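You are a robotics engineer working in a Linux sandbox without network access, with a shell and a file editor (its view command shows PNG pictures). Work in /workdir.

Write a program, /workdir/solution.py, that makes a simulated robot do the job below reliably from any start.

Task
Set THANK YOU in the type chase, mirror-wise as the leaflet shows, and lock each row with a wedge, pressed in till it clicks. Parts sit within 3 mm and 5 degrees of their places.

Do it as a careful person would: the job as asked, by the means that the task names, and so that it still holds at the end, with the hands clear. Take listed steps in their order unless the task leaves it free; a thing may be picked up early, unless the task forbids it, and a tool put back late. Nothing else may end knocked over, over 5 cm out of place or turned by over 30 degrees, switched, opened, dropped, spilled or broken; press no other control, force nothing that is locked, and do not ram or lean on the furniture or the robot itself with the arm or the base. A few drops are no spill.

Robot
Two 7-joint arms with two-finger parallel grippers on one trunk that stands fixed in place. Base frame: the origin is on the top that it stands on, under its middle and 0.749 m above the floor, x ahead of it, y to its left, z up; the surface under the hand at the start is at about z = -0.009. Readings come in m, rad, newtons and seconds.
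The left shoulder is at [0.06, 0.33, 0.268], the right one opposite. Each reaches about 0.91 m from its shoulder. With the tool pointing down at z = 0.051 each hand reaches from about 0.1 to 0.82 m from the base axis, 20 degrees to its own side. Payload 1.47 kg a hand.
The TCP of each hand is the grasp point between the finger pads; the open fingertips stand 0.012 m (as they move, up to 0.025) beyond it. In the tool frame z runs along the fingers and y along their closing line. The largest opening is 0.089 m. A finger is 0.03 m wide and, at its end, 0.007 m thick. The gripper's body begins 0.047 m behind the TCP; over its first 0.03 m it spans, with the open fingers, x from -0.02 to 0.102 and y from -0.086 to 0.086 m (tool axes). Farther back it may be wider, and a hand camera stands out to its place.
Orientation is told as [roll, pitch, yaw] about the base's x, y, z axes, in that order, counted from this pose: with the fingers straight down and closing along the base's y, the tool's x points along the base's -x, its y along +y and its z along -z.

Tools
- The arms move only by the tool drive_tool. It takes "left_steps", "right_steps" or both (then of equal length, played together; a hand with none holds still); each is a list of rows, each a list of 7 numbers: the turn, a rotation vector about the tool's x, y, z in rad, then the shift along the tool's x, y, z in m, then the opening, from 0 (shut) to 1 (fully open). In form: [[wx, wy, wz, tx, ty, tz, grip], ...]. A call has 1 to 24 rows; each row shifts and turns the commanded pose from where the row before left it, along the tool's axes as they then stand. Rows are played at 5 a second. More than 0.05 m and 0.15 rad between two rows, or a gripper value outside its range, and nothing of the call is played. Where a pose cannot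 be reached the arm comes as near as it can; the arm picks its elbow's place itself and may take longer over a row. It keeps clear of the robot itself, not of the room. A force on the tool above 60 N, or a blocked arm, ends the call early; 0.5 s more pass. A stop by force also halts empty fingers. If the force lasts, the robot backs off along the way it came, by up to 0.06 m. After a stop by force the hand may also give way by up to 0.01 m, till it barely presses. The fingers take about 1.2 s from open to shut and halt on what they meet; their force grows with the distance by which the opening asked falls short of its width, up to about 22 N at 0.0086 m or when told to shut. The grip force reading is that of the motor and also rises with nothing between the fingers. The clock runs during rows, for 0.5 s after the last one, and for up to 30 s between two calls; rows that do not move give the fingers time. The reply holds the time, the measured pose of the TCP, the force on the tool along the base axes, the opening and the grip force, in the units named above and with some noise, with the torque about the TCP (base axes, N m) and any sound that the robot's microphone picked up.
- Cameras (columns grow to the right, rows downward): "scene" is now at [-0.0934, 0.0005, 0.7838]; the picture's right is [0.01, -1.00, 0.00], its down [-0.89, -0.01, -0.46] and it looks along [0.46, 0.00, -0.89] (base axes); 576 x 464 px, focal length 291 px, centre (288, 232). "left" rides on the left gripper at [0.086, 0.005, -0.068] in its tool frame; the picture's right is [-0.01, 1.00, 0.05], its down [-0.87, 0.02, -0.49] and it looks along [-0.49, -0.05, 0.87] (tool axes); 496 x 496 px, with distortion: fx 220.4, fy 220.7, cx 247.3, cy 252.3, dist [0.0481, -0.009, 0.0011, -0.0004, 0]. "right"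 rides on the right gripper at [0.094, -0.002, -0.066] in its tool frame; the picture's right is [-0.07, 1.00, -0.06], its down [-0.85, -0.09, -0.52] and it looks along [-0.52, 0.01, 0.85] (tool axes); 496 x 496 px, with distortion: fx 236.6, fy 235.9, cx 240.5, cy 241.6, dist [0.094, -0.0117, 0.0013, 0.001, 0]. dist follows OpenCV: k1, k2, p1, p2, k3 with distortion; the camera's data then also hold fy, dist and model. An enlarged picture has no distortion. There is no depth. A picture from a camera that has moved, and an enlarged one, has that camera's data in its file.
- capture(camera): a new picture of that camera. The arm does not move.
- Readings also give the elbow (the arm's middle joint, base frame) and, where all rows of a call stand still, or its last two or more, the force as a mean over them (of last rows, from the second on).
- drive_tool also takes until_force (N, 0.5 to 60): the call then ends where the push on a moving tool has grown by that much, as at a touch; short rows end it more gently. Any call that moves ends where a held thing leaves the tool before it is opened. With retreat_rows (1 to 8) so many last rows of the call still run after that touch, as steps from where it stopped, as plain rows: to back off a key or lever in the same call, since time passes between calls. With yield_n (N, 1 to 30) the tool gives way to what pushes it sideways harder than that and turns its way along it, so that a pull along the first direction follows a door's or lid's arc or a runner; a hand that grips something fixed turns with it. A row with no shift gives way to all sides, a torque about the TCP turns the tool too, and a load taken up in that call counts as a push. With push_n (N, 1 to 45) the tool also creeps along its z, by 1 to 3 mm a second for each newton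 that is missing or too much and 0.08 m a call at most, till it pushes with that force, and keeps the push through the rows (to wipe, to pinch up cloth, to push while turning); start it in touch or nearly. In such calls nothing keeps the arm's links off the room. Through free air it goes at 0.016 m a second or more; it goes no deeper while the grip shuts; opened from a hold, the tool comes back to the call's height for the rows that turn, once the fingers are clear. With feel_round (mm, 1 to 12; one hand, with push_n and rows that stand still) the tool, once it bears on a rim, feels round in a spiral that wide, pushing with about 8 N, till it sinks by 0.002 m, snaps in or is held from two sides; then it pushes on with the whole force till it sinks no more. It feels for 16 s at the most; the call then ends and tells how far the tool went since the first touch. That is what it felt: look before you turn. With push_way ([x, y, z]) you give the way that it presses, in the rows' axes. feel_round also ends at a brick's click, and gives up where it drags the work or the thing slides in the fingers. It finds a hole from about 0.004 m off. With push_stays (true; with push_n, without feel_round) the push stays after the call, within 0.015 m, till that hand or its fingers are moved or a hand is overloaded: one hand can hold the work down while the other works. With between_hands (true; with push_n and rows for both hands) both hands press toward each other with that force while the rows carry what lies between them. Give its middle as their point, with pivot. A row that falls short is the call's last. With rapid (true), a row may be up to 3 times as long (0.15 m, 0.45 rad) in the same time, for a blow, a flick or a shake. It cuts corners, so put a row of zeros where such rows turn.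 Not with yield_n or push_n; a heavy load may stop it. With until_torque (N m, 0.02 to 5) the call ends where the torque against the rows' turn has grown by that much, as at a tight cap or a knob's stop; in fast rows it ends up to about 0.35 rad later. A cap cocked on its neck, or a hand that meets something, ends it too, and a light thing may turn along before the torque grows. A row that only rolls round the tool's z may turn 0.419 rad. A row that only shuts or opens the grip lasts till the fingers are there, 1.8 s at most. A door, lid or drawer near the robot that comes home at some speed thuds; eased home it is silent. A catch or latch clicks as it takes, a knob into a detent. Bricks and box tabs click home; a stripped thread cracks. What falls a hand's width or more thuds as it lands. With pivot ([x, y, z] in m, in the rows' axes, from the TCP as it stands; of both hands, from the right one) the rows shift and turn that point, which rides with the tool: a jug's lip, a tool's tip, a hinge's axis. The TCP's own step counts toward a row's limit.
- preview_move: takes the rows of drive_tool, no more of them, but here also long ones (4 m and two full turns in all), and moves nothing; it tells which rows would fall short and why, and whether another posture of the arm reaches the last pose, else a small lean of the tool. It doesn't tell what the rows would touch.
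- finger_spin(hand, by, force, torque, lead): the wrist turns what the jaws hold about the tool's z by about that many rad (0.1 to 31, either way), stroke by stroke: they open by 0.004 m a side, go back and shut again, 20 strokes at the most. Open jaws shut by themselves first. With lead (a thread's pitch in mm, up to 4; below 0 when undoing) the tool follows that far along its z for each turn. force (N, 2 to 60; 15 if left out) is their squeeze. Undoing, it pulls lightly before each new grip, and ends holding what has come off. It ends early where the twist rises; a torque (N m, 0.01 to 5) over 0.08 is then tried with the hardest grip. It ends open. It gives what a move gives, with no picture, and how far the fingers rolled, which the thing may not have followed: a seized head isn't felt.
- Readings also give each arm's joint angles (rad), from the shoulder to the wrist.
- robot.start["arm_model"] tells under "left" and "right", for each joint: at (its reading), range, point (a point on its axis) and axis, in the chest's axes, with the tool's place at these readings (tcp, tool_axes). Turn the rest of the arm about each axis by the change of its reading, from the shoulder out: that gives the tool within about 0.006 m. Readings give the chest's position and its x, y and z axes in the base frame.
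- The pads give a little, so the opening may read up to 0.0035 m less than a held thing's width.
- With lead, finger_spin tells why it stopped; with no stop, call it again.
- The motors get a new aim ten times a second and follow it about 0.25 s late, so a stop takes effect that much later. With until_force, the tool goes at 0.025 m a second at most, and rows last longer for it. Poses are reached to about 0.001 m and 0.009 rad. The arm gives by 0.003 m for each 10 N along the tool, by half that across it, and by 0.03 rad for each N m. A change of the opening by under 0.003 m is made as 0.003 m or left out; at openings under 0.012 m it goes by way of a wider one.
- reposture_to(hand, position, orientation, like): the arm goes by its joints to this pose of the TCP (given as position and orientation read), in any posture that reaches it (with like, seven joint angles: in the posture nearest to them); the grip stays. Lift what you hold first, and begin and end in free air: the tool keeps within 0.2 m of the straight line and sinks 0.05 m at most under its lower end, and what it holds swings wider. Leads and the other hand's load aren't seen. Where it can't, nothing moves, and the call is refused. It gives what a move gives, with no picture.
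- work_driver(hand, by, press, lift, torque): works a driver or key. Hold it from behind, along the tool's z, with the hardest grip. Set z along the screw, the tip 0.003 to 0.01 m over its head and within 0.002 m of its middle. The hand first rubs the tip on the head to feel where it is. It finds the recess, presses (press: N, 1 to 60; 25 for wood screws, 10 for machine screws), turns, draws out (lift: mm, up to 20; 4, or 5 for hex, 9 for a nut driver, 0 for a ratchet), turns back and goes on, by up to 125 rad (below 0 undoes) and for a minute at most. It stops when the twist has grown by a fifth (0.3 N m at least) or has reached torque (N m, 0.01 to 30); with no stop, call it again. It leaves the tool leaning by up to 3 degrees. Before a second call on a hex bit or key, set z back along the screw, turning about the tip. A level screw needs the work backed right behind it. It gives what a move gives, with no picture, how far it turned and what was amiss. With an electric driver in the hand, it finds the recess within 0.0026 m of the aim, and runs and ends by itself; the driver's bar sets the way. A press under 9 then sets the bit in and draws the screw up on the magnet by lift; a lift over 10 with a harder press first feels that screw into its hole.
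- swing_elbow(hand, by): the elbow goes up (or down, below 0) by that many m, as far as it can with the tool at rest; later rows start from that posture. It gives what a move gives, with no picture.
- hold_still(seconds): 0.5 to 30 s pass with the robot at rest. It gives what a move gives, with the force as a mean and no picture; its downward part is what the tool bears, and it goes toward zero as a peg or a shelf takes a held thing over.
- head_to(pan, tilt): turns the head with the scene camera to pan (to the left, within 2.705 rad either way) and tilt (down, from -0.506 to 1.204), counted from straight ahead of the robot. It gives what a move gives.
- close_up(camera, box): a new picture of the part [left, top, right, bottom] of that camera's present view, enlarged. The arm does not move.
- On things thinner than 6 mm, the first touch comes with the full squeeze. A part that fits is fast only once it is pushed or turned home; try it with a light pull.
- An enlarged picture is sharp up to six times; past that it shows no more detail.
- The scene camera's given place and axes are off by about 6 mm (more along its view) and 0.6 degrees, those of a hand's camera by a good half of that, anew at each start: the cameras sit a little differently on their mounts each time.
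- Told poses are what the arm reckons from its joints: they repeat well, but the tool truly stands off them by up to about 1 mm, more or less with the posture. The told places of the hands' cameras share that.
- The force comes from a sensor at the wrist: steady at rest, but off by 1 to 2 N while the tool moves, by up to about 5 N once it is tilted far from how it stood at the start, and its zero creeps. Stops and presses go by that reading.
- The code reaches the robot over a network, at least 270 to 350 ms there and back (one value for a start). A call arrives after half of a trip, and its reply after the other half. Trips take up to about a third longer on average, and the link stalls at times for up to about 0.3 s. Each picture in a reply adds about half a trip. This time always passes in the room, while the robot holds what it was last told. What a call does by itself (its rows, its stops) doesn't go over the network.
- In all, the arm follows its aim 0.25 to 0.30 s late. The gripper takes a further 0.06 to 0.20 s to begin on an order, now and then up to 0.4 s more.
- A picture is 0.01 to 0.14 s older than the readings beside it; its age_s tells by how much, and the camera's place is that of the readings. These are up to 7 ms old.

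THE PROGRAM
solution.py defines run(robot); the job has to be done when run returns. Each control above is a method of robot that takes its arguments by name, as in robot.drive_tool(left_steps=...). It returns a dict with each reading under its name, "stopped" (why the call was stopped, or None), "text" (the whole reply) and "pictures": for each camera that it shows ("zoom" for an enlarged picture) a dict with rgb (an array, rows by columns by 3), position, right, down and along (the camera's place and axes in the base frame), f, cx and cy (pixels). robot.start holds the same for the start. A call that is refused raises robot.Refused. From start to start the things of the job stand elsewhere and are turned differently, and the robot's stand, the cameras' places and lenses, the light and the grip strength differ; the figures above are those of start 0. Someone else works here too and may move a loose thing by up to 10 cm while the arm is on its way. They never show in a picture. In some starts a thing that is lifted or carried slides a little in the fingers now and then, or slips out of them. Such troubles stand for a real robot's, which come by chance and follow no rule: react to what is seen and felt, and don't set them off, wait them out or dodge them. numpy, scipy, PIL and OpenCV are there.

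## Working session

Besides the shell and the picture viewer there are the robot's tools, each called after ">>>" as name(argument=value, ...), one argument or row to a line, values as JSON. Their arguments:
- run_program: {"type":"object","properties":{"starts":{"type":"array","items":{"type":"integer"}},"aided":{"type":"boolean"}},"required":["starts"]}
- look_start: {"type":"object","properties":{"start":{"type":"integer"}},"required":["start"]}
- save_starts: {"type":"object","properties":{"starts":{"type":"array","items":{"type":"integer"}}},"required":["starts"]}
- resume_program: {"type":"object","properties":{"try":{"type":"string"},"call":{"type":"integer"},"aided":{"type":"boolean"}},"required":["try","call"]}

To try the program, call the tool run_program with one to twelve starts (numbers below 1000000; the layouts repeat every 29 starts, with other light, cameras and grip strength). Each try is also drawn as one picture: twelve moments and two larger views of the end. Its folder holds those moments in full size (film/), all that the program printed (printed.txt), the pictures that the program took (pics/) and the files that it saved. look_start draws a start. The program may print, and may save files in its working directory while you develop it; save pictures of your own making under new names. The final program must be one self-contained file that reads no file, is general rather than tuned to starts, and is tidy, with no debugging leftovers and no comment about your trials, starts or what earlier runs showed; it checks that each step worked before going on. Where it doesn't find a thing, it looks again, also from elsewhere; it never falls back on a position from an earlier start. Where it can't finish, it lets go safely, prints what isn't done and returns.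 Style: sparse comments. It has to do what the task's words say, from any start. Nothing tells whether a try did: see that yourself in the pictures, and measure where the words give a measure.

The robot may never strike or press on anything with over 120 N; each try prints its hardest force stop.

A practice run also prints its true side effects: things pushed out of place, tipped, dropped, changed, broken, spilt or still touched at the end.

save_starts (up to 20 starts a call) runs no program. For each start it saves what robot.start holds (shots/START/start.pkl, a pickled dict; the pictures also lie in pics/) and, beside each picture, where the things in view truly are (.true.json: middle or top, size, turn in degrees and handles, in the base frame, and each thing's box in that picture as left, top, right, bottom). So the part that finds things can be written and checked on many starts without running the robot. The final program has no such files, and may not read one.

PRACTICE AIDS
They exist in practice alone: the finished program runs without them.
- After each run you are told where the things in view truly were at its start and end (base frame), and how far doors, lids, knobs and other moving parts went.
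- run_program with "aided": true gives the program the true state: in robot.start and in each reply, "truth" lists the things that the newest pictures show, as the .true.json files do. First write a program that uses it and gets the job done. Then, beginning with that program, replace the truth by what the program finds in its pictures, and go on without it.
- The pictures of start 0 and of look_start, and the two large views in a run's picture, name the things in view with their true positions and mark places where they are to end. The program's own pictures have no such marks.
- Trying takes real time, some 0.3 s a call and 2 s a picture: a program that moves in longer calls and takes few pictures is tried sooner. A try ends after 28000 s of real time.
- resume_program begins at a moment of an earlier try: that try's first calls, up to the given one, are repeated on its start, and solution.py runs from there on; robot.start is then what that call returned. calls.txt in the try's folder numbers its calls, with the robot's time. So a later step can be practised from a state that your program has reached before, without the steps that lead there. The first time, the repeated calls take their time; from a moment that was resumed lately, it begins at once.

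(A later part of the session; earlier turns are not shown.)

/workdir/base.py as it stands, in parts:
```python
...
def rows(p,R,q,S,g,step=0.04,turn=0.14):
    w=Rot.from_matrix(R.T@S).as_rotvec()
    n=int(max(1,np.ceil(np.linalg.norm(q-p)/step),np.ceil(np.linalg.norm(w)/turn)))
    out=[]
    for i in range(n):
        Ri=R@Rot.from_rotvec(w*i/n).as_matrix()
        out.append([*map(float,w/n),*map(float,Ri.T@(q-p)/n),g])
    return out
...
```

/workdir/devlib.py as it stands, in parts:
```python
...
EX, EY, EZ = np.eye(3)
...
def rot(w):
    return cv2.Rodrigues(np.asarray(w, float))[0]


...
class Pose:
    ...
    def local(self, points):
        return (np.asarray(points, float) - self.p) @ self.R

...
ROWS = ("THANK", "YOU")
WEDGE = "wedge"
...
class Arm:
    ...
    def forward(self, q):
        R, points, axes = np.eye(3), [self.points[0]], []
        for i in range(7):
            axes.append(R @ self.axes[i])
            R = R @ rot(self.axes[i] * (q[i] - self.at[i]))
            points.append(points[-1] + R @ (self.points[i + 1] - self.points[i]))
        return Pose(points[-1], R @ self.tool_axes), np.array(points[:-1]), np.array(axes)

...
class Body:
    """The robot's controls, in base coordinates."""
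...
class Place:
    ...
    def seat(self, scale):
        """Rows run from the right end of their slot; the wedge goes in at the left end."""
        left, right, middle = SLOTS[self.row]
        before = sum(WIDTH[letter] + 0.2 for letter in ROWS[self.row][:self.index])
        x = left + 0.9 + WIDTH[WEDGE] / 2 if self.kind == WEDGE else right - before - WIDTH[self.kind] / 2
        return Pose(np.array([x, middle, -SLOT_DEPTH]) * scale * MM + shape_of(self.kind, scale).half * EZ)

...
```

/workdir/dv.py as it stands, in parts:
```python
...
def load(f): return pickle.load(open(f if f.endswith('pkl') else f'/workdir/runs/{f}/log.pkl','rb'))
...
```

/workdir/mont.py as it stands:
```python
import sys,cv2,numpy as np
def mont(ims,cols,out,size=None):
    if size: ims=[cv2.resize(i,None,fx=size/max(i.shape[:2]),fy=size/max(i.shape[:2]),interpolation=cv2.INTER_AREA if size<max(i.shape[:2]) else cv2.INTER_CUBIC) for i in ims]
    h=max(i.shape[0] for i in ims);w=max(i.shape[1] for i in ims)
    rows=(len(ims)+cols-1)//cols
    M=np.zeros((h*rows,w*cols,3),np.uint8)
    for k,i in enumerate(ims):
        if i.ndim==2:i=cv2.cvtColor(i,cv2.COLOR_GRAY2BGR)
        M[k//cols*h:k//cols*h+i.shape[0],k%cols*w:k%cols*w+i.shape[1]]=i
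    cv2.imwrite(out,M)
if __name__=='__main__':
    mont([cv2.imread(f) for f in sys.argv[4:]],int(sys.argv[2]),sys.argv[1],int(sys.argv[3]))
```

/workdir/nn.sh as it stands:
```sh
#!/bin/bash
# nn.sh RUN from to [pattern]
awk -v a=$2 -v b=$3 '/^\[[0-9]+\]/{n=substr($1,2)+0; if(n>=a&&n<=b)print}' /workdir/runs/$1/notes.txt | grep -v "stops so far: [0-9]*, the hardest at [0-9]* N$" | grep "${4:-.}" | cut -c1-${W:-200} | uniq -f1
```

```bash
cd /workdir && W=330 ./nn.sh 012_start20 40 1000 "TROUBLE\|MOVE\|REFUSED\|lump\|examined\|drive_tool\|reposture\|letter\|posture" | head -70
```

```text
[46] TROUBLE the chase has been moved
[91]   letter N [ 260.27 -238.49   13.75] y22.3 t1.6
[91]   letter U [ 345.89 -402.93   13.77] y-61.5 t1.2
[91]   letter K [375.55 146.97  13.76] y-46.4 t0.7
[91]   letter H [208.9  106.52  13.82] y-61.7 t0.8
[91]   letter O [293.65 167.63  13.86] y-84.6 t0.5
[91]   letter Y [348.43  62.44  13.92] y-175.7 t0.9
[91]   letter T [ 306.43 -265.05   13.95] y-128.3 t1.0
[91]   lump wedge [ 155.76 -232.57    7.27] y19.7 t85.2 0.96
[100]   examined wedge [ 158.08 -233.66    0.32] y18.5 t90.7 [-1. -0. -0.] 0.81
[100]   lump wedge [253.74  82.17   7.29] y-17.1 t91.3 0.95
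[106]   examined wedge [252.11  81.9    9.16] y-16.4 t88.4 [-1. -0. -0.] 0.87
[106]   lump A [160.98 -45.97  14.36] y79.4 t73.8 0.71
[112]   examined A [158.35 -45.2   10.52] y66.2 t167.9 [-0. -0. -1.] 0.23
[112]   lump A [ 271.79 -102.26   14.41] y-116.8 t175.8 0.71
[119]   examined A [ 277.53 -103.9     9.24] y62.7 t169.0 [-0. -0. -1.] 0.32
[119]   lump A [ 212.16 -163.99   14.33] y63.1 t89.0 0.67
[123]   letter N [ 262.09 -238.26   14.27] y21.9 t0.5
[126]   lump A [121.56 257.81   7.35] y89.9 t108.5 0.74
[134]   letter O [292.22 167.01  12.91] y-85.1 t1.2
[134]   letter H [206.32 105.84  10.1 ] y-61.5 t1.6
[134]   lump A [293.19 251.18   7.34] y-93.9 t158.2 0.83
[141]   examined A [294.74 255.38  25.09] y-93.4 t90.8 [1. 0. 0.] 0.28
[141]   lump A [31.11 21.54  7.35] y-103.4 t89.0 0.79
[145]   lump A [ 525.97 -139.      7.32] y171.6 t87.5 0.72
[152]   examined A [ 529.31 -150.88   15.59] y-10.4 t167.6 [-0. -0. -1.] 0.46
[152]   lump A [ 320.91 -228.85    7.38] y103.4 t116.0 0.66
[158]   examined A [ 305.32 -240.33   10.92] y101.7 t179.9 [-0. -0. -1.] 0.32
[160]   letter Y [346.2   62.    11.69] y-176.0 t0.5
[160]   letter O [289.85 167.65  11.1 ] y-84.5 t1.3
[160]   letter K [372.87 146.93  11.91] y-46.8 t0.9
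[160]   lump A [383.54  76.97   7.39] y-5.9 t103.9 0.69
[166]   examined A [386.8   83.88  14.07] y-7.1 t110.8 [-1. -0. -0.] 0.18
[170]   letter T [ 306.52 -262.18   11.74] y-128.7 t0.6
[170]   letter U [ 346.43 -400.89   11.22] y-60.7 t1.7
[170]   lump A [ 450.15 -233.83    7.34] y-7.1 t104.8 0.69
[180]   examined A [ 453.55 -245.03    5.42] y171.0 t88.5 [1. 0. 0.] 0.40
[186] MOVE T left put 3.30 pick 0.66 lean 14.90 -> [122.5  -99.83  22.68] y153.0 t0.0
[200] MOVE T left set 0.53 pick 0.32 lean nan -> [ 287.57 -108.27   12.45] y-27.0 t0.0
[218] MOVE H right set 0.38 pick 0.32 lean 0.00 -> [263.15 -95.63  12.93] y-27.1 t0.0
[244]   letter U [ 345.94 -402.92   13.79] y-61.4 t1.3
[244]   letter N [ 260.32 -238.55   13.77] y22.2 t1.3
[244]   letter K [375.56 147.    13.77] y-46.4 t0.7
[244]   letter T [ 288.   -108.     13.58] y-26.3 t6.2
[244]   letter O [293.65 167.66  13.86] y95.5 t0.4
[244]   letter H [263.06 -94.76  13.88] y-25.9 t4.3
[244]   letter Y [348.39  62.43  13.96] y-175.7 t0.9
[244]   lump A [ 216.2  -103.53   14.42] y-132.7 t87.0 0.73
[248]   letter A [ 154.91 -353.25   14.02] y-126.2 t1.1
[248]   letter N [ 261.29 -236.56   11.43] y22.4 t1.7
[250] MOVE A right put 5.98 pick 3.54 lean 29.79 -> [123.47 -98.28  22.74] y-86.9 t0.0
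[255] drive_tool 515.60 right hand out of reach, approached as far as the arm can: row 4 (row 4: the arm would meet the robot's body; short by 0.004 m and 0.0 rad)
[255] TROUBLE the right arm did not arrive: out of reach
[256] MOVE A right put 7.42 pick 4.98 lean 29.79 -> [123.47 -98.28  22.74] y-86.9 t0.0
[261] drive_tool 530.00 right hand out of reach, approached as far as the arm can: row 4 (row 4: the arm would meet the robot's body; short by 0.004 m and 0.0 rad)
[261] TROUBLE the right arm did not arrive: out of reach
[262] MOVE A right put 9.00 pick 6.55 lean 29.79 -> [123.47 -98.28  22.74] y-86.9 t0.0
[267] drive_tool 544.10 right hand out of reach, approached as far as the arm can: row 4 (row 4: the arm would meet the robot's body; short by 0.004 m and 0.0 rad)
[267] TROUBLE the right arm did not arrive: out of reach
[268] MOVE A right put 10.49 pick 8.04 lean 29.79 -> [123.47 -98.28  22.74] y-86.9 t0.0
[273] drive_tool 558.00 right hand out of reach, approached as far as the arm can: row 4 (row 4: the arm would meet the robot's body; short by 0.004 m and 0.0 rad)
[273] TROUBLE the right arm did not arrive: out of reach
[274] MOVE A right put 11.99 pick 9.55 lean 29.79 -> [123.47 -98.28  22.74] y-86.9 t0.0
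[279] drive_tool 571.70 right hand out of reach, approached as far as the arm can: row 4 (row 4: the arm would meet the robot's body; short by 0.004 m and 0.0 rad)
[279] TROUBLE the right arm did not arrive: out of reach
[280] MOVE A right put 13.41 pick 10.96 lean 29.79 -> [123.47 -98.28  22.74] y-86.9 t0.0
[285] drive_tool 585.70 right hand out of reach, approached as far as the arm can: row 4 (row 4: the arm would meet the robot's body; short by 0.004 m and 0.0 rad)
[285] TROUBLE the right arm did not arrive: out of reach
[286] MOVE A right put 14.93 pick 12.48 lean 29.79 -> [123.47 -98.28  22.74] y-86.9 t0.0
[291] drive_tool 599.80 right hand out of reach, approached as far as the arm can: row 4 (row 4: the arm would meet the robot's body; short by 0.004 m and 0.0 rad)
```

```bash
cd /workdir && W=260 ./nn.sh 012_start5 40 1000 "TROUBLE\|MOVE\|lump\|examined\|drive_tool\|posture\|check wedge\|check K" | grep -v REFUSED | head -50; echo; W=230 ./nn.sh 012_start8 40 1000 "TROUBLE\|MOVE\|early\|lump\|examined\|drive_tool\|posture"
```

```text
[43]   lump wedge [ 287.31 -275.58    7.08] y87.4 t89.6 0.93
[50]   examined wedge [ 284.67 -274.06    9.35] y87.4 t89.5 [-1. -0. -0.] 0.85
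[50]   lump wedge [263.35 267.26   7.11] y62.7 t104.8 0.92
[61]   examined wedge [263.68 267.48   9.08] y63.1 t89.4 [1. 0. 0.] 0.88
[61]   lump T [ 272.25 -181.21    7.15] y-82.0 t89.5 0.74
[68]   examined T [ 270.45 -178.23    7.33] y-82.6 t89.9 [1. 0. 0.] 0.78
[68] MOVE T left put 1.43 pick 0.99 lean 53.29 -> [435.47  13.09  22.17] y170.7 t0.0
[77] TROUBLE reposture_to was refused: it found no way there; nothing moved
[82] MOVE T left put 1.37 pick 0.91 lean 53.29 -> [435.47  13.09  22.17] y-159.3 t0.0
[90] TROUBLE reposture_to was refused: it found no way there; nothing moved
[96] MOVE T left put 1.38 pick 0.91 lean 53.29 -> [435.47  13.09  22.17] y-129.3 t0.0
[105] TROUBLE reposture_to was refused: it found no way there; nothing moved
[111] MOVE T left put 1.44 pick 0.92 lean 53.29 -> [435.47  13.09  22.17] y-99.3 t0.0
[120] TROUBLE reposture_to was refused: it found no way there; nothing moved
[126] MOVE T left put 1.54 pick 0.97 lean 53.29 -> [435.47  13.09  22.17] y-69.3 t0.0
[135] TROUBLE reposture_to was refused: it found no way there; nothing moved
[141] MOVE T left put 1.51 pick 0.91 lean 53.29 -> [435.47  13.09  22.17] y110.7 t0.0
[148] TROUBLE reposture_to was refused: it found no way there; nothing moved
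[153] MOVE T left put 1.56 pick 0.91 lean 53.29 -> [435.47  13.09  22.17] y80.7 t0.0
[162] TROUBLE reposture_to was refused: it found no way there; nothing moved
[168] MOVE T right put 1.85 pick 1.36 lean 53.29 -> [435.47  13.09  22.17] y-99.3 t0.0
[172] MOVE T right put 2.68 pick 0.33 lean 7.59 -> [435.47  13.09  23.48] y-39.3 t90.0
[175] MOVE T right put 1.74 pick 1.28 lean 53.29 -> [435.47  13.09  22.17] y-99.3 t0.0
[189] MOVE T left set 0.35 pick 0.33 lean 14.34 -> [ 319.27 -102.2    12.03] y-159.3 t0.0
[193] MOVE T left set 0.33 pick 0.29 lean 0.00 -> [ 319.27 -102.2    12.03] y-159.3 t0.0
[212] MOVE H right set 0.25 pick 0.22 lean 0.00 -> [344.82 -92.49  11.82] y20.7 t0.0
[228] TROUBLE the H of THANK is not in its place
[228] MOVE H left set 0.35 pick 0.35 lean nan -> [344.01 -93.14  11.85] y20.5 t0.0
[248] MOVE A left set 0.63 pick 0.43 lean 0.00 -> [373.26 -81.9   11.82] y-159.3 t0.0
[278] MOVE N left set 0.26 pick 0.22 lean 0.00 -> [402.36 -70.63  12.05] y20.7 t0.0
[307] MOVE K right set 0.68 pick 0.50 lean nan -> [430.62 -60.02  12.08] y-159.3 t0.0
[324] check K [-0.52  0.11  0.96] [ 0. -0. -0.]
[324] MOVE wedge right put 1.23 pick 0.77 lean 60.16 -> [434.89  12.32  20.36] y80.5 t0.0
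[334] TROUBLE reposture_to was refused: it found no way there; nothing moved
[340] MOVE wedge right put 1.18 pick 0.68 lean 60.16 -> [434.89  12.32  20.36] y110.5 t0.0
[354] MOVE wedge left set 0.40 pick 0.31 lean 0.00 -> [452.02 -52.63  10.23] y20.5 t0.0
[371] check wedge [-0.03 -0.16  2.26] [-0.    0.   -1.53]
[374] check wedge [ 0.16 -0.16  1.95] [-0.    0.   -1.67]
[376] drive_tool 683.40 heard: snap
[380] check wedge [ 0.28 -0.02  0.67] [-0.    0.   -1.37]
[382] MOVE Y left set 0.42 pick 0.30 lean nan -> [332.83 -36.73  11.93] y-159.3 t0.0
[406] MOVE O right set 0.33 pick 0.25 lean 0.00 -> [360.83 -25.97  11.95] y-159.3 t0.0
[424] MOVE U left set 0.34 pick 0.25 lean nan -> [383.77 -17.4   12.01] y-159.3 t0.0
[441] MOVE wedge right put 3.69 pick 3.21 lean 60.16 -> [435.48  12.91  20.38] y170.7 t0.0
[455] MOVE wedge right set 0.35 pick 0.32 lean nan -> [402.82 -10.32  10.25] y-159.3 t0.0
[492] TROUBLE the wedge does not go into its slot
[499] MOVE wedge left set 0.36 pick 0.33 lean 0.00 -> [401.62 -10.61  10.46] y-159.4 t0.0
[512] drive_tool 906.70 heard: snap
[516] check wedge [ 0.2  -0.49  1.17] [-2.49 -5.74 -1.89]
[516] TROUBLE the wedge of YOU is not in its place

[44]   lump wedge [411.87 138.87   8.52] y-15.8 t89.3 0.96
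[50]   examined wedge [410.23 139.09  11.04] y164.0 t88.0 [1. 0. 0.] 0.90
[50]   lump wedge [ 251.13 -274.69    8.52] y12.3 t89.5 0.89
[57]   examined wedge [ 249.39 -274.07   11.31] y12.1 t85.8 [-1. -0. -0.] 0.84
[59] MOVE T right set 0.35 pick 0.24 lean 0.00 -> [ 339.09 -124.38   14.42] y0.1 t0.0
[75] MOVE H right set 0.30 pick 0.24 lean nan -> [ 309.26 -124.61   13.66] y0.2 t0.0
[93] MOVE A right set 2.43 pick 2.33 lean nan -> [ 277.79 -124.51   13.58] y0.2 t0.0
[111] MOVE N left set 0.35 pick 0.32 lean 0.00 -> [ 245.27 -124.62   13.97] y0.2 t0.0
[138] MOVE K left set 0.46 pick 0.25 lean nan -> [ 214.04 -124.45   14.33] y0.0 t0.0
[143] early touch [ 0.22 -0.11 10.86] [-0.2  0.2  0.7]
[143] TROUBLE the fingers met something on the way to the K
[144] MOVE K left set 0.51 pick 0.34 lean nan -> [ 214.04 -124.45   14.33] y0.0 t0.0
[147] TROUBLE the K is not where it was
[151] MOVE K left set 0.41 pick 0.24 lean 0.00 -> [ 214.04 -124.45   14.33] y0.0 t0.0
[172] MOVE wedge left put 3.58 pick 1.02 lean 4.17 -> [ 352.19 -194.42   19.93] y30.0 t90.0
[186] MOVE wedge left put 1.44 pick 0.60 lean 60.16 -> [ 182.01 -194.55   23.12] y-180.0 t0.0
[191] drive_tool 343.50 the left wrist leant on something, up to 6 N
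[199] MOVE wedge left set 0.63 pick 0.44 lean 0.00 -> [ 189.02 -124.4    12.49] y0.0 t0.0
[220] drive_tool 397.70 heard: snap
[225] MOVE Y left set 0.50 pick 0.29 lean 16.02 -> [ 301.41 -184.22   14.35] y0.0 t0.0
[229] early touch [ 8.39  5.11 35.77] [0.1 0.3 0.8]
[229] TROUBLE the fingers met something on the way to the Y
[230] MOVE Y left set 0.56 pick 0.40 lean 16.43 -> [ 301.41 -184.22   14.35] y0.0 t0.0
[233] TROUBLE the Y is not where it was
[237] MOVE Y left set 1.95 pick 1.79 lean 15.72 -> [ 301.41 -184.22   14.35] y0.0 t0.0
[240] TROUBLE the Y is not where it was
[244] MOVE Y left set 2.13 pick 1.91 lean 22.07 -> [ 301.41 -184.22   14.35] y0.0 t0.0
[248] early touch [ 8.92  6.15 31.6 ] [-0.2  0.2  0.4]
[248] TROUBLE the fingers met something on the way to the Y
[249] MOVE Y left put 2.83 pick 0.34 lean 16.58 -> [ 352.47 -194.88   24.99] y150.0 t0.0
[253] early touch [ 8.94  6.99 39.81] [-0.4 -0.1  1.3]
[253] TROUBLE the fingers met something on the way to the Y
[254] MOVE Y left set 3.50 pick 3.34 lean 16.92 -> [ 301.41 -184.22   14.35] y0.0 t0.0
[257] TROUBLE the Y is not where it was
[261] MOVE Y left put 2.78 pick 0.32 lean 15.68 -> [ 352.47 -194.88   24.99] y-180.0 t0.0
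[265] early touch [ 9.51  5.23 37.94] [-0.2 -0.5  1.1]
[265] TROUBLE the fingers met something on the way to the Y
[266] MOVE Y left set 3.67 pick 3.46 lean 16.56 -> [ 301.41 -184.22   14.35] y0.0 t0.0
[271] early touch [ 3.61  1.93 15.05] [-0.1  0.2  0. ]
[271] TROUBLE the fingers met something on the way to the Y
[272] MOVE Y left put 3.77 pick 0.54 lean 1.55 -> [ 182.29 -194.97   24.99] y0.0 t0.0
[285] MOVE Y left set 1.08 pick 1.07 lean 0.00 -> [ 301.41 -184.22   14.35] y0.0 t0.0
[302] MOVE O right set 2.52 pick 1.86 lean 0.00 -> [ 270.29 -184.11   14.29] y-179.9 t0.0
[321] MOVE U left set 0.38 pick 0.28 lean nan -> [ 242.96 -184.17   13.83] y0.1 t0.0
[338] MOVE wedge left put 1.56 pick 0.81 lean 60.16 -> [ 182.24 -194.87   23.19] y0.1 t0.0
[354] MOVE wedge left set 0.61 pick 0.41 lean 0.00 -> [ 222.91 -184.13   12.55] y-179.9 t0.0
[375] drive_tool 675.60 heard: snap
```

```bash
cd /workdir && cat > cc.py <<'E'
import pickle,numpy as np,sys
np.set_printoptions(precision=3,suppress=True,linewidth=200)
st,calls=pickle.load(open(f'/workdir/runs/{sys.argv[1]}/calls.pkl','rb'))
for rng in sys.argv[2:]:
    if not rng[0].isdigit(): continue
    a,b=(list(map(int,rng.split('-')))*2)[:2]
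    for i in range(a-1,b):
        n,k,r=calls[i]
        h=k.get('hand') or k.get('camera') or ('left' if 'left_steps' in k else 'right')
        s=f"{i+1} {n[:5]} {h} "
        if n=='reposture_to': s+=f"{np.array(k['position'])} like {np.round(k['like'],2)}"
        if n in('drive_tool','preview_move'): rows=np.array(k[h+'_steps']); s+=f"{len(rows)} rows {(rows[:,3:6].sum(0)*1e3).round(1)} g{rows[-1,6]*89:.0f} f{k.get('until_force')}"
        if isinstance(r,str): s+=' REFUSED '+r
        elif n!='close_up' and h+'_position' in r: s+=f" -> {np.array(r[h+'_position'])*1e3} "+(f"q {np.round(r[h+'_joint angles'],2)}" if 'q' in sys.argv else f"F {r[h+'_force']} w{r[h+'_grip_width']*1e3:.1f}")+(' STOP' if r['stopped'] else '')
        for nm in sys.argv[2:]:
            if nm.startswith('@') and n=='close_up': s+=' '+str([(t['centre'],t['yaw'],t.get('tilt')) for t in r.get('truth',[]) if nm[1:].replace('_',' ') in t['name']])
        print(s)
E
python3 cc.py 012_start5 75-77 89-90 104-105 161-162 333-334 q; python3 cc.py 012_start5 213-228 @h_block @chase; ./nn.sh 012_start5 213 232; ./nn.sh 012_start5 455 516 | cut -c1-130
```

```text
75 drive left 2 rows [0. 0. 0.] g0 fNone -> [ 269.4 -159.    24.5] q [ 0.91  0.71  0.06  2.45 -0.44 -0.94 -0.05]
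76 drive left 6 rows [ 30.   -0.  -60.1] g0 fNone -> [ 265.4 -128.8   84.9] q [ 0.84  0.46  0.06  2.62 -0.54 -0.86  0.02]
77 repos left [0.4   0.019 0.142] like [ 0.78 -0.08  0.    2.54 -1.22  0.38 -1.42] REFUSED it found no way there; nothing moved
89 repos left [ 0.264 -0.128  0.123] like [ 0.82  0.31  0.07  2.65 -0.6  -0.76  0.11] -> [ 263.  -127.6  123.6] q [ 0.8   0.3   0.09  2.65 -0.6  -0.76  0.1 ]
90 repos left [0.401 0.    0.142] like [ 0.99  0.09  0.    2.3  -0.91  0.83 -1.13] REFUSED it found no way there; nothing moved
104 repos left [ 0.264 -0.128  0.193] like [ 0.77  0.07  0.05  2.6  -0.97 -0.59  0.48] -> [ 263.5 -127.6  192.3] q [ 0.68  0.07  0.14  2.6  -0.96 -0.58  0.48]
105 repos left [ 0.412 -0.015  0.102] like [ 1.02  0.4   0.    1.95 -0.68  1.13 -0.83] REFUSED it found no way there; nothing moved
161 repos left [ 0.263 -0.126  0.123] like [ 0.85  0.3   0.05  2.66 -0.57 -0.77  0.11] -> [ 262.8 -125.9  123. ] q [ 0.83  0.3   0.07  2.66 -0.57 -0.77  0.1 ]
162 repos left [0.441 0.049 0.142] like [0.42 0.08 0.   2.32 0.93 0.81 1.15] REFUSED it found no way there; nothing moved
333 repos right [ 0.286 -0.219  0.128] like [ 1.49  0.18 -0.55  2.38 -0.45  1.54  2.76] -> [ 286.4 -219.   128.7] q [ 1.5   0.18 -0.56  2.38 -0.45  1.54  2.75]
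334 repos right [ 0.429 -0.024  0.141] like [ 0.62 -0.    0.    2.43  0.86  0.48  1.62] REFUSED it found no way there; nothing moved
213 drive right 2 rows [0. 0. 0.] g45 fNone -> [ 354.4 -217.   113.1] F [0.1, 0.0, 0.2] w45.1
214 repos right [ 0.352 -0.212  0.097] like [ 0.38 -0.3   0.    2.76  0.    0.67  0.83] -> [ 352.7 -211.2   96.7] F [-0.1, 0.1, 0.1] w45.1
215 close right  [([0.35, -0.21, 0.013], 155.0, 0)] [([0.373, -0.052, 0.002], -159.0, 0)]
216 drive right 6 rows [ 0.2 -0.4 29.3] g45 f4.0 -> [ 352.1 -211.2   67.8] F [-0.1, 0.1, 0.0] w45.1
217 drive right 6 rows [ 0.1  0.  30. ] g45 f4.0 -> [ 352.5 -210.9   37.8] F [0.0, -0.1, 0.1] w45.1
218 drive right 2 rows [0. 0. 0.] g0 fNone -> [ 352.5 -210.9   38. ] F [0.2, 0.3, 0.4] w34.3
219 drive right 6 rows [  0.    0.1 -60. ] g0 fNone -> [ 352.4 -211.4   97.9] F [-0.1, 0.0, -0.2] w34.3
220 repos right [ 0.348 -0.091  0.097] like [ 0.69 -0.09  0.    2.57  0.    0.67  0.33] -> [347.9 -92.1  96.8] F [0.0, 0.0, -0.2] w34.3
221 close right  [([0.346, -0.093, 0.072], -159.0, 0)] [([0.373, -0.052, 0.002], -159.0, 0)]
222 close right  [([0.346, -0.093, 0.072], -159.0, 0)] [([0.373, -0.052, 0.002], -159.0, 0)]
223 drive right 8 rows [ 3.6 -0.1 34.9] g0 f4.0 -> [351.7 -90.4  61.8] F [0.1, 0.0, -0.1] w34.3
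224 drive right 6 rows [-0.1 -0.1 29. ] g0 f4.0 -> [350.9 -89.9  36. ] F [0.4, 0.2, 0.7] w34.3 STOP
225 drive right 1 rows [-4.2  0.  -0.6] g0 f3.0 -> [347.2 -91.   37.2] F [0.1, 0.0, -0.1] w34.3
226 drive right 2 rows [0. 0. 0.] g40 fNone -> [347.5 -90.9  37.2] F [0.0, 0.1, -0.1] w40.3
227 drive right 4 rows [  0.1   0.1 -59.6] g40 fNone -> [347.3 -91.5  96. ] F [0.0, 0.0, -0.3] w40.3
228 close right  [([0.346, -0.092, 0.012], -160.0, 0)] [([0.373, -0.052, 0.002], -159.0, 0)]
[215]   refit H [ 349.55 -210.05   12.85] y-25.2 t0.8 0.83 moved [0.48 0.34 0.64]
[218] gripped 34.30 34.45 [0.2 0.3 0.4] [0.18 0.45 0.19]
[221] held [-0.7   0.43 -0.62] 0.00 0.80
[222] chase [372.48 -52.31  10.6 ] y-159.4 t0.0 0.89
[224] entry 0 True [ 0.08 -0.28 -0.85] [-0.44 -0.05  0.7 ]
[225] slid [-0.07 -0.55  0.35] [-0.09  0.04 -0.1 ]
[228] chase [372.52 -52.21  10.13] y-159.5 t0.0 0.91
[228]   refit H [346.43 -91.77  14.79] y20.0 t1.8 0.81 moved [2.42 1.37 2.94]
[228] check H [2.74 0.43 2.94] [-0.    0.   -0.53]
[228] TROUBLE the H of THANK is not in its place
[228] MOVE H left set 0.35 pick 0.35 lean nan -> [344.01 -93.14  11.85] y20.5 t0.0
[232]   refit H [346.66 -91.51  13.  ] y20.7 t0.2 0.90 moved [ 0.23  0.26 -1.78]
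[455] MOVE wedge right set 0.35 pick 0.32 lean nan -> [402.82 -10.32  10.25] y-159.3 t0.0
[458]   refit wedge [433.5   13.18  21.44] y170.3 t1.0 0.86 moved [-1.83 -0.04  0.52]
[461] gripped 34.30 34.45 [-0.3  0.1 -0.1] [-0.27 -0.01  0.48]
[464] held [-1.52  0.05  1.57] 0.00 0.89
[465] chase [372.21 -52.03  10.38] y-159.4 t0.0 0.89
[467] entry 0 True [-0.72 -0.19 22.79] [-0.04 -0.09 -0.  ]
[469] held [ 0.42  0.33 -0.06] 0.00 0.92
[470] chase [372.06 -52.07  10.23] y-159.3 t0.0 0.92
[471] entry 0 True [ 0.32 -0.52 23.1 ] [0.22 0.02 0.2 ]
[473] entry 0.50 True [ 0.19 -1.08 23.  ] [0.13 0.06 0.3 ]
[475] entry -0.50 True [-0.25  0.73 23.1 ] [ 0.09 -0.04  0.1 ]
[477] held [-0.01 -0.19  0.33] -0.00 0.93
[478] chase [372.01 -52.03  10.46] y-159.4 t0.0 0.92
[479] entry 0 True [ 0.41  0.3  22.44] [-0.4   0.36 -0.  ]
[481] entry 0.90 True [ 0.49 -0.96 22.44] [ 0.15 -0.16  0.1 ]
[483] entry -0.90 True [ 0.3   0.92 22.34] [ 0.21 -0.29  0.1 ]
[485] entry 0.30 True [ 0.02 -0.18 22.54] [ 0.28 -0.11  0.  ]
[487] entry -0.30 True [ 0.23  0.13 22.44] [-0.02  0.22  0.1 ]
[489] entry 1.40 True [-1.32 -0.88 22.34] [ 0.12 -0.26 -0.  ]
[491] entry -1.40 True [-0.42  1.47 22.14] [ 0.29  0.21 -0.4 ]
[492] TROUBLE the wedge does not go into its slot
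[495] held [-0.1  -0.45 -0.32] -0.00 0.90
[497] put True [-0.27 -0.12 -1.52] [-0.4  0.   0. ]
[499] MOVE wedge left set 0.36 pick 0.33 lean 0.00 -> [401.62 -10.61  10.46] y-159.4 t0.0
[503]   refit wedge [432.47  14.13  19.4 ] y170.6 t2.0 0.94 moved [-0.8   1.18 -0.51]
[506] gripped 34.30 34.45 [-0.2 -1.5  0.3] [0.35 0.19 0.32]
[509] held [ 0.01  0.12 -0.5 ] 0.00 0.87
[510] chase [373.23 -51.68  10.17] y-159.3 t0.0 0.88
[512] drive_tool 906.70 heard: snap
[512] entry 0 True [ 0.32 -0.04 -0.18] [-0.16  1.56 -2.6 ]
[513] pushed [-0.32 -0.08 -0.18] [-0.2 -0.5  0.2] True
[516] chase [373.24 -51.57  10.45] y-159.3 t0.0 0.91
[516]   refit wedge [402.47  -9.75  11.63] y-161.3 t6.3 0.82 moved [-0.36  0.38  1.17]
[516] check wedge [ 0.2  -0.49  1.17] [-2.49 -5.74 -1.89]
[516] TROUBLE the wedge of YOU is not in its place
[516] TROUBLE no way was found to bring the wedge to its place
```

```bash
cd /workdir && python3 cc.py 012_start5 463-470 @u_block @wedge @leaflet | cut -c1-300; cat > t1.py <<'E'
from replay import *
import glob
for d in sorted(glob.glob('runs/012_*'))+['runs/011_start17']:
    st,calls=pickle.load(open(d+'/calls.pkl','rb'))
    B=Body(type('R',(),dict(start=st)))
    last=st
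    for i,(n,k,r) in enumerate(calls):
        if n=='reposture_to':
            h=k['hand'];arm=B.arms[h];q0=np.array(last[h+'_joint angles']);q1=np.array(k['like'])
            P=[arm.forward(q)[0] for q in np.linspace(q0,q1,30)]
            tl=np.degrees([np.arccos(np.clip((p.R@P[0].R.T)[2,2],-1,1)) for p in P])
            held=last[h+'_grip_force']>5 and last[h+'_grip_width']>0.01
            if isinstance(r,str) or held and tl.max()>30:
                print(d[-7:],i+1,h,'REFUSED' if isinstance(r,str) else 'ok',held,'tilt max %.0f end %.0f'%(tl.max(),tl[-1]),'sink %.0f'%(1e3*(min(P[0].p[2],P[-1].p[2])-min(p.p[2] for p in P))),'' if isinstance(r,str) else np.round(np.array(r[h+'_joint angles'])-q1,1))
        if isinstance(r,dict) and 'left_position' in r: last=r
E
python3 t1.py
```

```text
463 repos right [ 0.412 -0.007  0.097] like [ 0.74  0.21  0.    2.19  0.    0.74 -2.76] -> [411.9  -7.1  96.6] F [-0.1, 0.1, -1.6] w34.3
464 close right  [([0.387, -0.016, 0.012], -159.0, 0)] [([0.404, -0.01, 0.068], -159.0, 0), ([0.453, -0.052, 0.01], -161.0, 0)] [([0.592, 0.001, 0.127], -79.0, 0)]
465 close right  [([0.387, -0.016, 0.012], -159.0, 0)] [([0.404, -0.01, 0.068], -159.0, 0), ([0.453, -0.052, 0.01], -161.0, 0)] [([0.592, 0.001, 0.127], -79.0, 0)]
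466 drive right 7 rows [ 2.7  0.  32.8] g0 f4.0 -> [409.5  -7.6  64.3] F [-0.2, 0.4, -1.4] w34.3
467 drive right 6 rows [ 0. -0. 29.] g0 f4.0 -> [410.1  -7.4  61.9] F [0.0, 0.1, 0.0] w34.3 STOP
468 drive right 1 rows [-0.  0. -4.] g0 fNone -> [409.1  -8.   65.8] F [-0.2, -0.1, -1.6] w34.3
469 close right  [([0.387, -0.016, 0.012], -159.0, 0)] [([0.401, -0.011, 0.038], -159.0, 0), ([0.453, -0.052, 0.01], -161.0, 0)] [([0.592, 0.001, 0.127], -79.0, 0)]
470 close right  [([0.387, -0.016, 0.012], -159.0, 0)] [([0.401, -0.011, 0.038], -159.0, 0), ([0.453, -0.052, 0.01], -161.0, 0)] [([0.592, 0.001, 0.127], -79.0, 0)]
_start0 163 right ok True tilt max 90 end 90 sink 20 [-0. -0.  0.  0. -0.  0.  0.]
_start0 263 left ok True tilt max 90 end 90 sink 28 [-0. -0.  0.  0.  0. -0. -0.]
start12 275 right ok True tilt max 90 end 90 sink 25 [-0.1 -0.   0.1  0.   0.  -0.  -0. ]
start12 397 left ok True tilt max 90 end 90 sink 52 [-0.  0.  0. -0. -0.  0.  0.]
_start3 279 left ok True tilt max 90 end 90 sink 0 [-0. -0.  0.  0. -0. -0.  0.]
_start3 480 left ok True tilt max 90 end 90 sink 1 [-0.  0.  0. -0. -0.  0.  0.]
_start4 210 right ok True tilt max 90 end 90 sink 0 [-0.  0.  0. -0. -0.  0.  0.]
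_start4 308 right REFUSED True tilt max 90 end 90 sink 58 
_start4 322 right ok True tilt max 91 end 90 sink 7 [-0.  0.  0. -0. -0.  0.  0.]
_start5 77 left REFUSED True tilt max 90 end 90 sink 7 
_start5 90 left REFUSED True tilt max 90 end 90 sink 48 
_start5 105 left REFUSED True tilt max 90 end 90 sink 12 
_start5 120 left REFUSED True tilt max 90 end 90 sink 11 
_start5 135 left REFUSED True tilt max 90 end 90 sink 34 
_start5 148 left REFUSED True tilt max 90 end 90 sink 15 
_start5 162 left REFUSED True tilt max 90 end 90 sink 41 
_start5 183 right ok True tilt max 90 end 90 sink 25 [ 0.2  0.  -0.2 -0.  -0.  -0.   0. ]
_start5 334 right REFUSED True tilt max 90 end 90 sink 57 
_start5 348 right ok True tilt max 90 end 90 sink 45 [ 0. -0. -0.  0.  0.  0.  0.]
_start5 450 right ok True tilt max 90 end 90 sink 28 [ 0.  0. -0. -0.  0. -0. -0.]
_start8 194 left ok True tilt max 91 end 90 sink 4 [ 0.  0. -0. -0.  0.  0. -0.]
_start8 348 left ok True tilt max 92 end 90 sink 10 [-0.  0.  0. -0.  0.  0. -0.]
start17 181 right ok True tilt max 90 end 90 sink 16 [-0.  0.  0. -0. -0.  0. -0.]
start17 276 right ok True tilt max 90 end 90 sink 29 [-0.   0.   0.1 -0.  -0.   0.   0. ]
```

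```bash
cd /workdir && ./nn.sh 012_start5 382 441 | cut -c1-130; cat > fin.py <<'E'
import pickle,numpy as np,sys,glob
sys.path.insert(0,'/workdir')
from devlib import *
for d in sys.argv[1:]:
    st,calls=pickle.load(open(d+'/calls.pkl','rb'))
    ch=[t for t in st['truth'] if t['name']=='type chase'][0]; sc=max(ch['size'])/0.204
    out=[];last={}
    for i,(n,k,r) in enumerate(calls):
        if n!='close_up' or not r.get('truth'): continue
        c=[t for t in r['truth'] if t['name']=='type chase']
        if not c: continue
        C=Pose(np.array(c[0]['centre'])+EZ*.008*sc,rot(EZ*np.radians(c[0]['yaw'])))
        for row in (0,1):
            for idx in range(len(ROWS[row])+1):
                pl=Place(row,idx);seat=pl.seat(sc).p
                for t in r['truth']:
                    if t['name']==('locking wedge' if pl.kind==WEDGE else f'letter {pl.kind.lower()} block'):
                        o=(C.local(t['centre'])-seat)*1e3
                        if np.abs(o).max()<7: last.setdefault((row,pl.kind),[]).append(o)
    print(d[-7:],' '.join(f"{k[1][0]}{v[0][0]:+.1f}>{v[-1][0]:+.1f},{v[-1][2]:+.0f}" for k,v in last.items()))
E
python3 fin.py runs/012_* runs/011_start17
```

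```text
[382]   refit Y [400.33 119.98  14.17] y107.4 t0.2 0.84 moved [ 0.2  -0.18  0.42]
[382] MOVE Y left set 0.42 pick 0.30 lean nan -> [332.83 -36.73  11.93] y-159.3 t0.0
[385]   refit Y [400.7  119.86  14.12] y107.4 t0.1 0.89 moved [ 0.37 -0.12 -0.05]
[388] gripped 34.30 34.45 [ 0.2 -0.7  0.3] [-0.41 -0.34  0.02]
[391] held [ 0.45 -0.86 -0.07] -0.00 0.85
[392] chase [373.31 -51.69  10.35] y-159.3 t0.0 0.86
[394] entry 0 True [-0.05 -0.73  8.61] [0.64 0.29 0.2 ]
[396] held [-0.85  0.87  0.61] -0.00 0.87
[397] chase [373.13 -51.53  10.41] y-159.3 t0.0 0.90
[399] entry 0 True [-0.03 -0.14 -0.15] [0.22 0.88 0.4 ]
[400] slid [-0.19 -0.73  0.85] [-0.5   0.94 -0.1 ]
[403] chase [373.27 -51.54  10.22] y-159.3 t0.0 0.90
[403]   refit Y [333.14 -36.08  12.99] y-159.6 t0.1 0.89 moved [0.22 0.45 1.04]
[403] check Y [-0.37 -0.34  1.04] [ 0.   -0.   -0.28]
[406]   refit O [ 374.41 -371.04   13.45] y73.6 t0.3 0.79 moved [-2.62  1.16 -0.36]
[406] MOVE O right set 0.33 pick 0.25 lean 0.00 -> [360.83 -25.97  11.95] y-159.3 t0.0
[409]   refit O [ 374.92 -371.36   13.56] y73.7 t0.2 0.83 moved [ 0.51 -0.32  0.11]
[412] gripped 34.30 34.45 [-0.1  0.1 -0.1] [0.2  0.12 0.08]
[415] held [ 1.22  0.05 -1.15] -0.00 0.83
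[416] chase [373.18 -51.75  10.16] y-159.3 t0.0 0.90
[418] entry 0 True [-0.2  -0.45  1.03] [ 0.25 -0.2   0.1 ]
[419] slid [ 0.31 -0.66  1.73] [ 0.07  0.19 -0.6 ]
[422] chase [372.76 -51.82  10.29] y-159.3 t0.0 0.93
[422]   refit O [359.3  -25.98  13.92] y-159.3 t3.5 0.89 moved [-1.04  0.25  1.91]
[422] check O [ 0.89 -0.6   1.91] [ 0.26 -3.49 -0.  ]
[424]   refit U [264.33  84.54  12.87] y107.4 t0.4 0.83 moved [ 0.11 -0.46 -0.81]
[424] MOVE U left set 0.34 pick 0.25 lean nan -> [383.77 -17.4   12.01] y-159.3 t0.0
[428]   refit U [264.49  84.59  13.81] y107.5 t0.4 0.90 moved [0.16 0.05 0.94]
[431] gripped 34.30 34.45 [ 0.  -1.2  0.5] [-0.04  0.33  0.33]
[434] held [-1.38  0.28  2.2 ] -0.00 0.81
[435] chase [373.13 -51.44  10.25] y-159.3 t0.0 0.87
[437] entry 0 True [-0.44 -0.01 -0.47] [0.43 0.58 0.6 ]
[438] slid [-2.36 -0.16  0.53] [1.17 2.55 0.  ]
[441] chase [373.26 -51.76  10.25] y-159.3 t0.0 0.90
[441]   refit U [387.7  -15.49  13.39] y-159.2 t0.4 0.87 moved [3.45 1.85 1.41]
[441] check U [-3.88 -0.51  1.41] [ 0.   -0.    0.11]
[441] MOVE wedge right put 3.69 pick 3.21 lean 60.16 -> [435.48  12.91  20.38] y170.7 t0.0
_start0 T-0.7>-0.7,-0 H-0.9>+0.1,-0 A+0.1>+0.1,-0 N-0.2>-0.2,-0 K-0.3>-0.3,-0 w-1.2>-1.2,+1 Y-0.1>-0.1,-0 O+0.3>+0.3,-0 U-0.1>-0.1,-0 w-0.9>-0.9,+1
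_start1 
start12 T+0.2>+0.2,-0 H+0.8>-0.1,-0 A+0.2>+0.2,-0 N+0.3>+0.3,-0 K+0.6>-0.3,-0 w-0.4>-1.7,+1 Y-0.3>-0.3,-0 O+0.7>-0.2,-0 U-1.0>-0.5,-0 w-1.3>-1.3,+1
start20 T-0.6>-0.6,+0 H-0.4>-0.4,+0
_start3 T+0.0>+0.3,+0 H-0.4>-0.0,+0 A-0.9>+0.6,+0 N+0.6>+0.1,+0 K+0.1>-0.2,+0 w-1.1>-0.4,+1 Y-0.5>+0.2,+0 O-0.2>+0.3,+0 U-0.5>-0.2,+0 w-0.2>+0.1,+1
_start4 T+0.7>-0.3,-1 H+0.7>-0.3,-1 A+0.9>-0.1,-1 N+0.8>+0.9,-1 K+1.0>+1.0,-1 w-0.7>-0.6,-0 Y+0.2>+0.3,-1 O-0.1>+0.9,-1 U-0.3>+0.7,-1 w-0.5>-0.5,-0
_start5 T+0.2>+0.2,+0 H-1.4>+0.8,+0 A+0.1>+1.0,+0 N+0.1>+0.1,+0 K+0.6>+0.6,+0 w-0.6>-0.6,-0 Y+0.6>+0.6,+0 O-0.7>-0.7,+0 U-3.6>-1.4,+0 w-0.9>-0.9,-0
_start8 T-0.8>+0.2,-0 H-0.1>-0.1,-0 A-1.2>-0.2,-0 N+0.4>+0.4,-0 K+0.3>+0.3,-0 w-1.0>-1.0,-1 Y-0.0>-0.0,-0 O-0.7>+0.3,-0 U+0.6>+0.6,-0 w-0.6>-0.6,-1
start17 T-0.5>-0.5,-0 H+0.1>+0.1,-0 A-0.2>-0.2,-0 N+0.3>+0.3,-0 K-0.0>-0.0,-0 w-0.4>-1.4,+1 Y+0.1>+0.1,-0 O+0.3>+0.3,-0 U+0.4>+0.4,-0 w-0.8>-0.8,+1
```

```bash
cd /workdir && python3 cc.py 012_start8 138-147 @k_block | cut -c1-200; python3 cc.py 012_start8 189-191 225-233 240 @y_block @basket | cut -c1-200;  ./nn.sh 012_start8 225 244 refit; cat > pp.py <<'E'
import pickle,sys
from mont import mont
st,calls=pickle.load(open(f'/workdir/runs/{sys.argv[1]}/calls.pkl','rb'))
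mont([list(calls[int(i)-1][2]['pictures'].values())[0]['rgb'][...,::-1] for i in sys.argv[2:]],min(3,len(sys.argv)-2),'/workdir/v1.png',480)
E
python3 pp.py 012_start8 141 147 225 228 233 240
```

```text
138 close left  [([0.339, 0.128, 0.015], -127.0, 0)]
139 drive left 2 rows [0. 0. 0.] g47 fNone -> [342.3 117.9 120.4] F [-0.1, 0.4, -0.1] w47.1
140 repos left [0.339 0.129 0.1  ] like [ 0.62 -0.2   0.    2.67  0.    0.67  1.55] -> [339.1 128.7  99.4] F [0.2, -0.1, 0.2] w47.1
141 close left  [([0.339, 0.128, 0.015], -127.0, 0)]
142 drive left 6 rows [-0.7  0.6 29.6] g47 f4.0 -> [339.4 127.4  70.5] F [0.0, 0.3, 0.0] w47.1
143 drive left 7 rows [ 0.1 -0.1 30.1] g47 f4.0 -> [339.5 127.7  50.9] F [-0.2, 0.2, 0.7] w47.1 STOP
144 drive left 6 rows [  0.    0.2 -29.7] g47 f15.0 -> [339.9 128.1  80. ] F [0.0, 0.6, -0.2] w47.1
145 drive left 2 rows [0. 0. 0.] g47 fNone -> [339.1 127.5  80.2] F [-0.1, 0.2, -0.1] w47.1
146 repos left [0.339 0.128 0.1  ] like [ 0.63 -0.2   0.    2.66  0.    0.67 -1.59] -> [339.4 127.5  99.8] F [0.3, 0.2, -0.2] w47.1
147 close left  [([0.365, 0.083, 0.015], -128.0, 0)]
189 close left  [([0.508, 0.15, 0.012], -143.0, 17)] []
190 drive left 8 rows [-17.4  -1.1  31. ] g47 f4.0 -> [ 383.9 -176.9   68.4] F [0.5, 0.5, 0.2] w47.7
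191 drive left 7 rows [-17.3  -0.2  29.9] g47 f4.0 -> [ 369.  -186.1   38.6] F [-0.2, 0.6, 0.0] w47.7
225 close left  [([0.508, 0.15, 0.012], -143.0, 17)] [([0.517, 0.303, 0.04], -10.0, 0)]
226 drive left 2 rows [0. 0. 0.] g47 fNone -> [505.3 159.5 120.3] F [0.1, 0.2, 0.2] w46.4
227 repos left [0.529 0.164 0.096] like [ 0.25  0.38  0.    1.92  0.25  1.04 -2.39] -> [528.6 164.4  96.8] F [0.1, 0.2, 0.1] w46.4
228 close left  [([0.508, 0.15, 0.012], -143.0, 17)] [([0.517, 0.304, 0.04], -10.0, 0)]
229 drive left 7 rows [-0.3  0.7 30.9] g47 f4.0 -> [522.9 159.5  72.3] F [0.1, 0.3, 0.8] w46.7 STOP
230 drive left 2 rows [ 2.9 -0.7 -7.9] g47 f15.0 -> [522.9 159.6  80.9] F [0.1, 0.3, 0.1] w46.4
231 drive left 2 rows [0. 0. 0.] g47 fNone -> [522.9 159.7  80.5] F [0.2, 0.4, 0.0] w46.4
232 repos left [0.529 0.165 0.097] like [0.25 0.38 0.   1.92 0.26 1.03 0.74] -> [528.9 164.5  96.3] F [0.1, 0.1, 0.2] w46.4
233 close left  [([0.508, 0.15, 0.012], -143.0, 17)] [([0.515, 0.31, 0.04], -10.0, 0)]
240 close left  [([0.508, 0.15, 0.012], -143.0, 17)] [([0.515, 0.31, 0.04], -10.0, 0)]
[225]   refit Y [509.09 150.11  12.39] y-142.9 t16.0 0.85 moved [ 1.65  0.99 -2.25]
[228]   refit Y [508.94 150.15  12.81] y-142.9 t16.4 0.91 moved [-0.14  0.03  0.42]
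[233]   refit Y [506.97 149.15  10.84] y-144.0 t18.2 0.48 moved [-1.97 -1.   -1.97]
[237]   refit Y [508.78 150.04  12.42] y-142.9 t15.7 0.87 moved [ 0.12 -0.18  0.77]
[240]   refit Y [507.44 149.48  11.81] y-143.7 t17.7 0.53 moved [-1.33 -0.55 -0.62]
[244]   refit Y [507.32 149.67  12.16] y-143.8 t22.1 0.87 moved [0.53 0.32 0.77]
```

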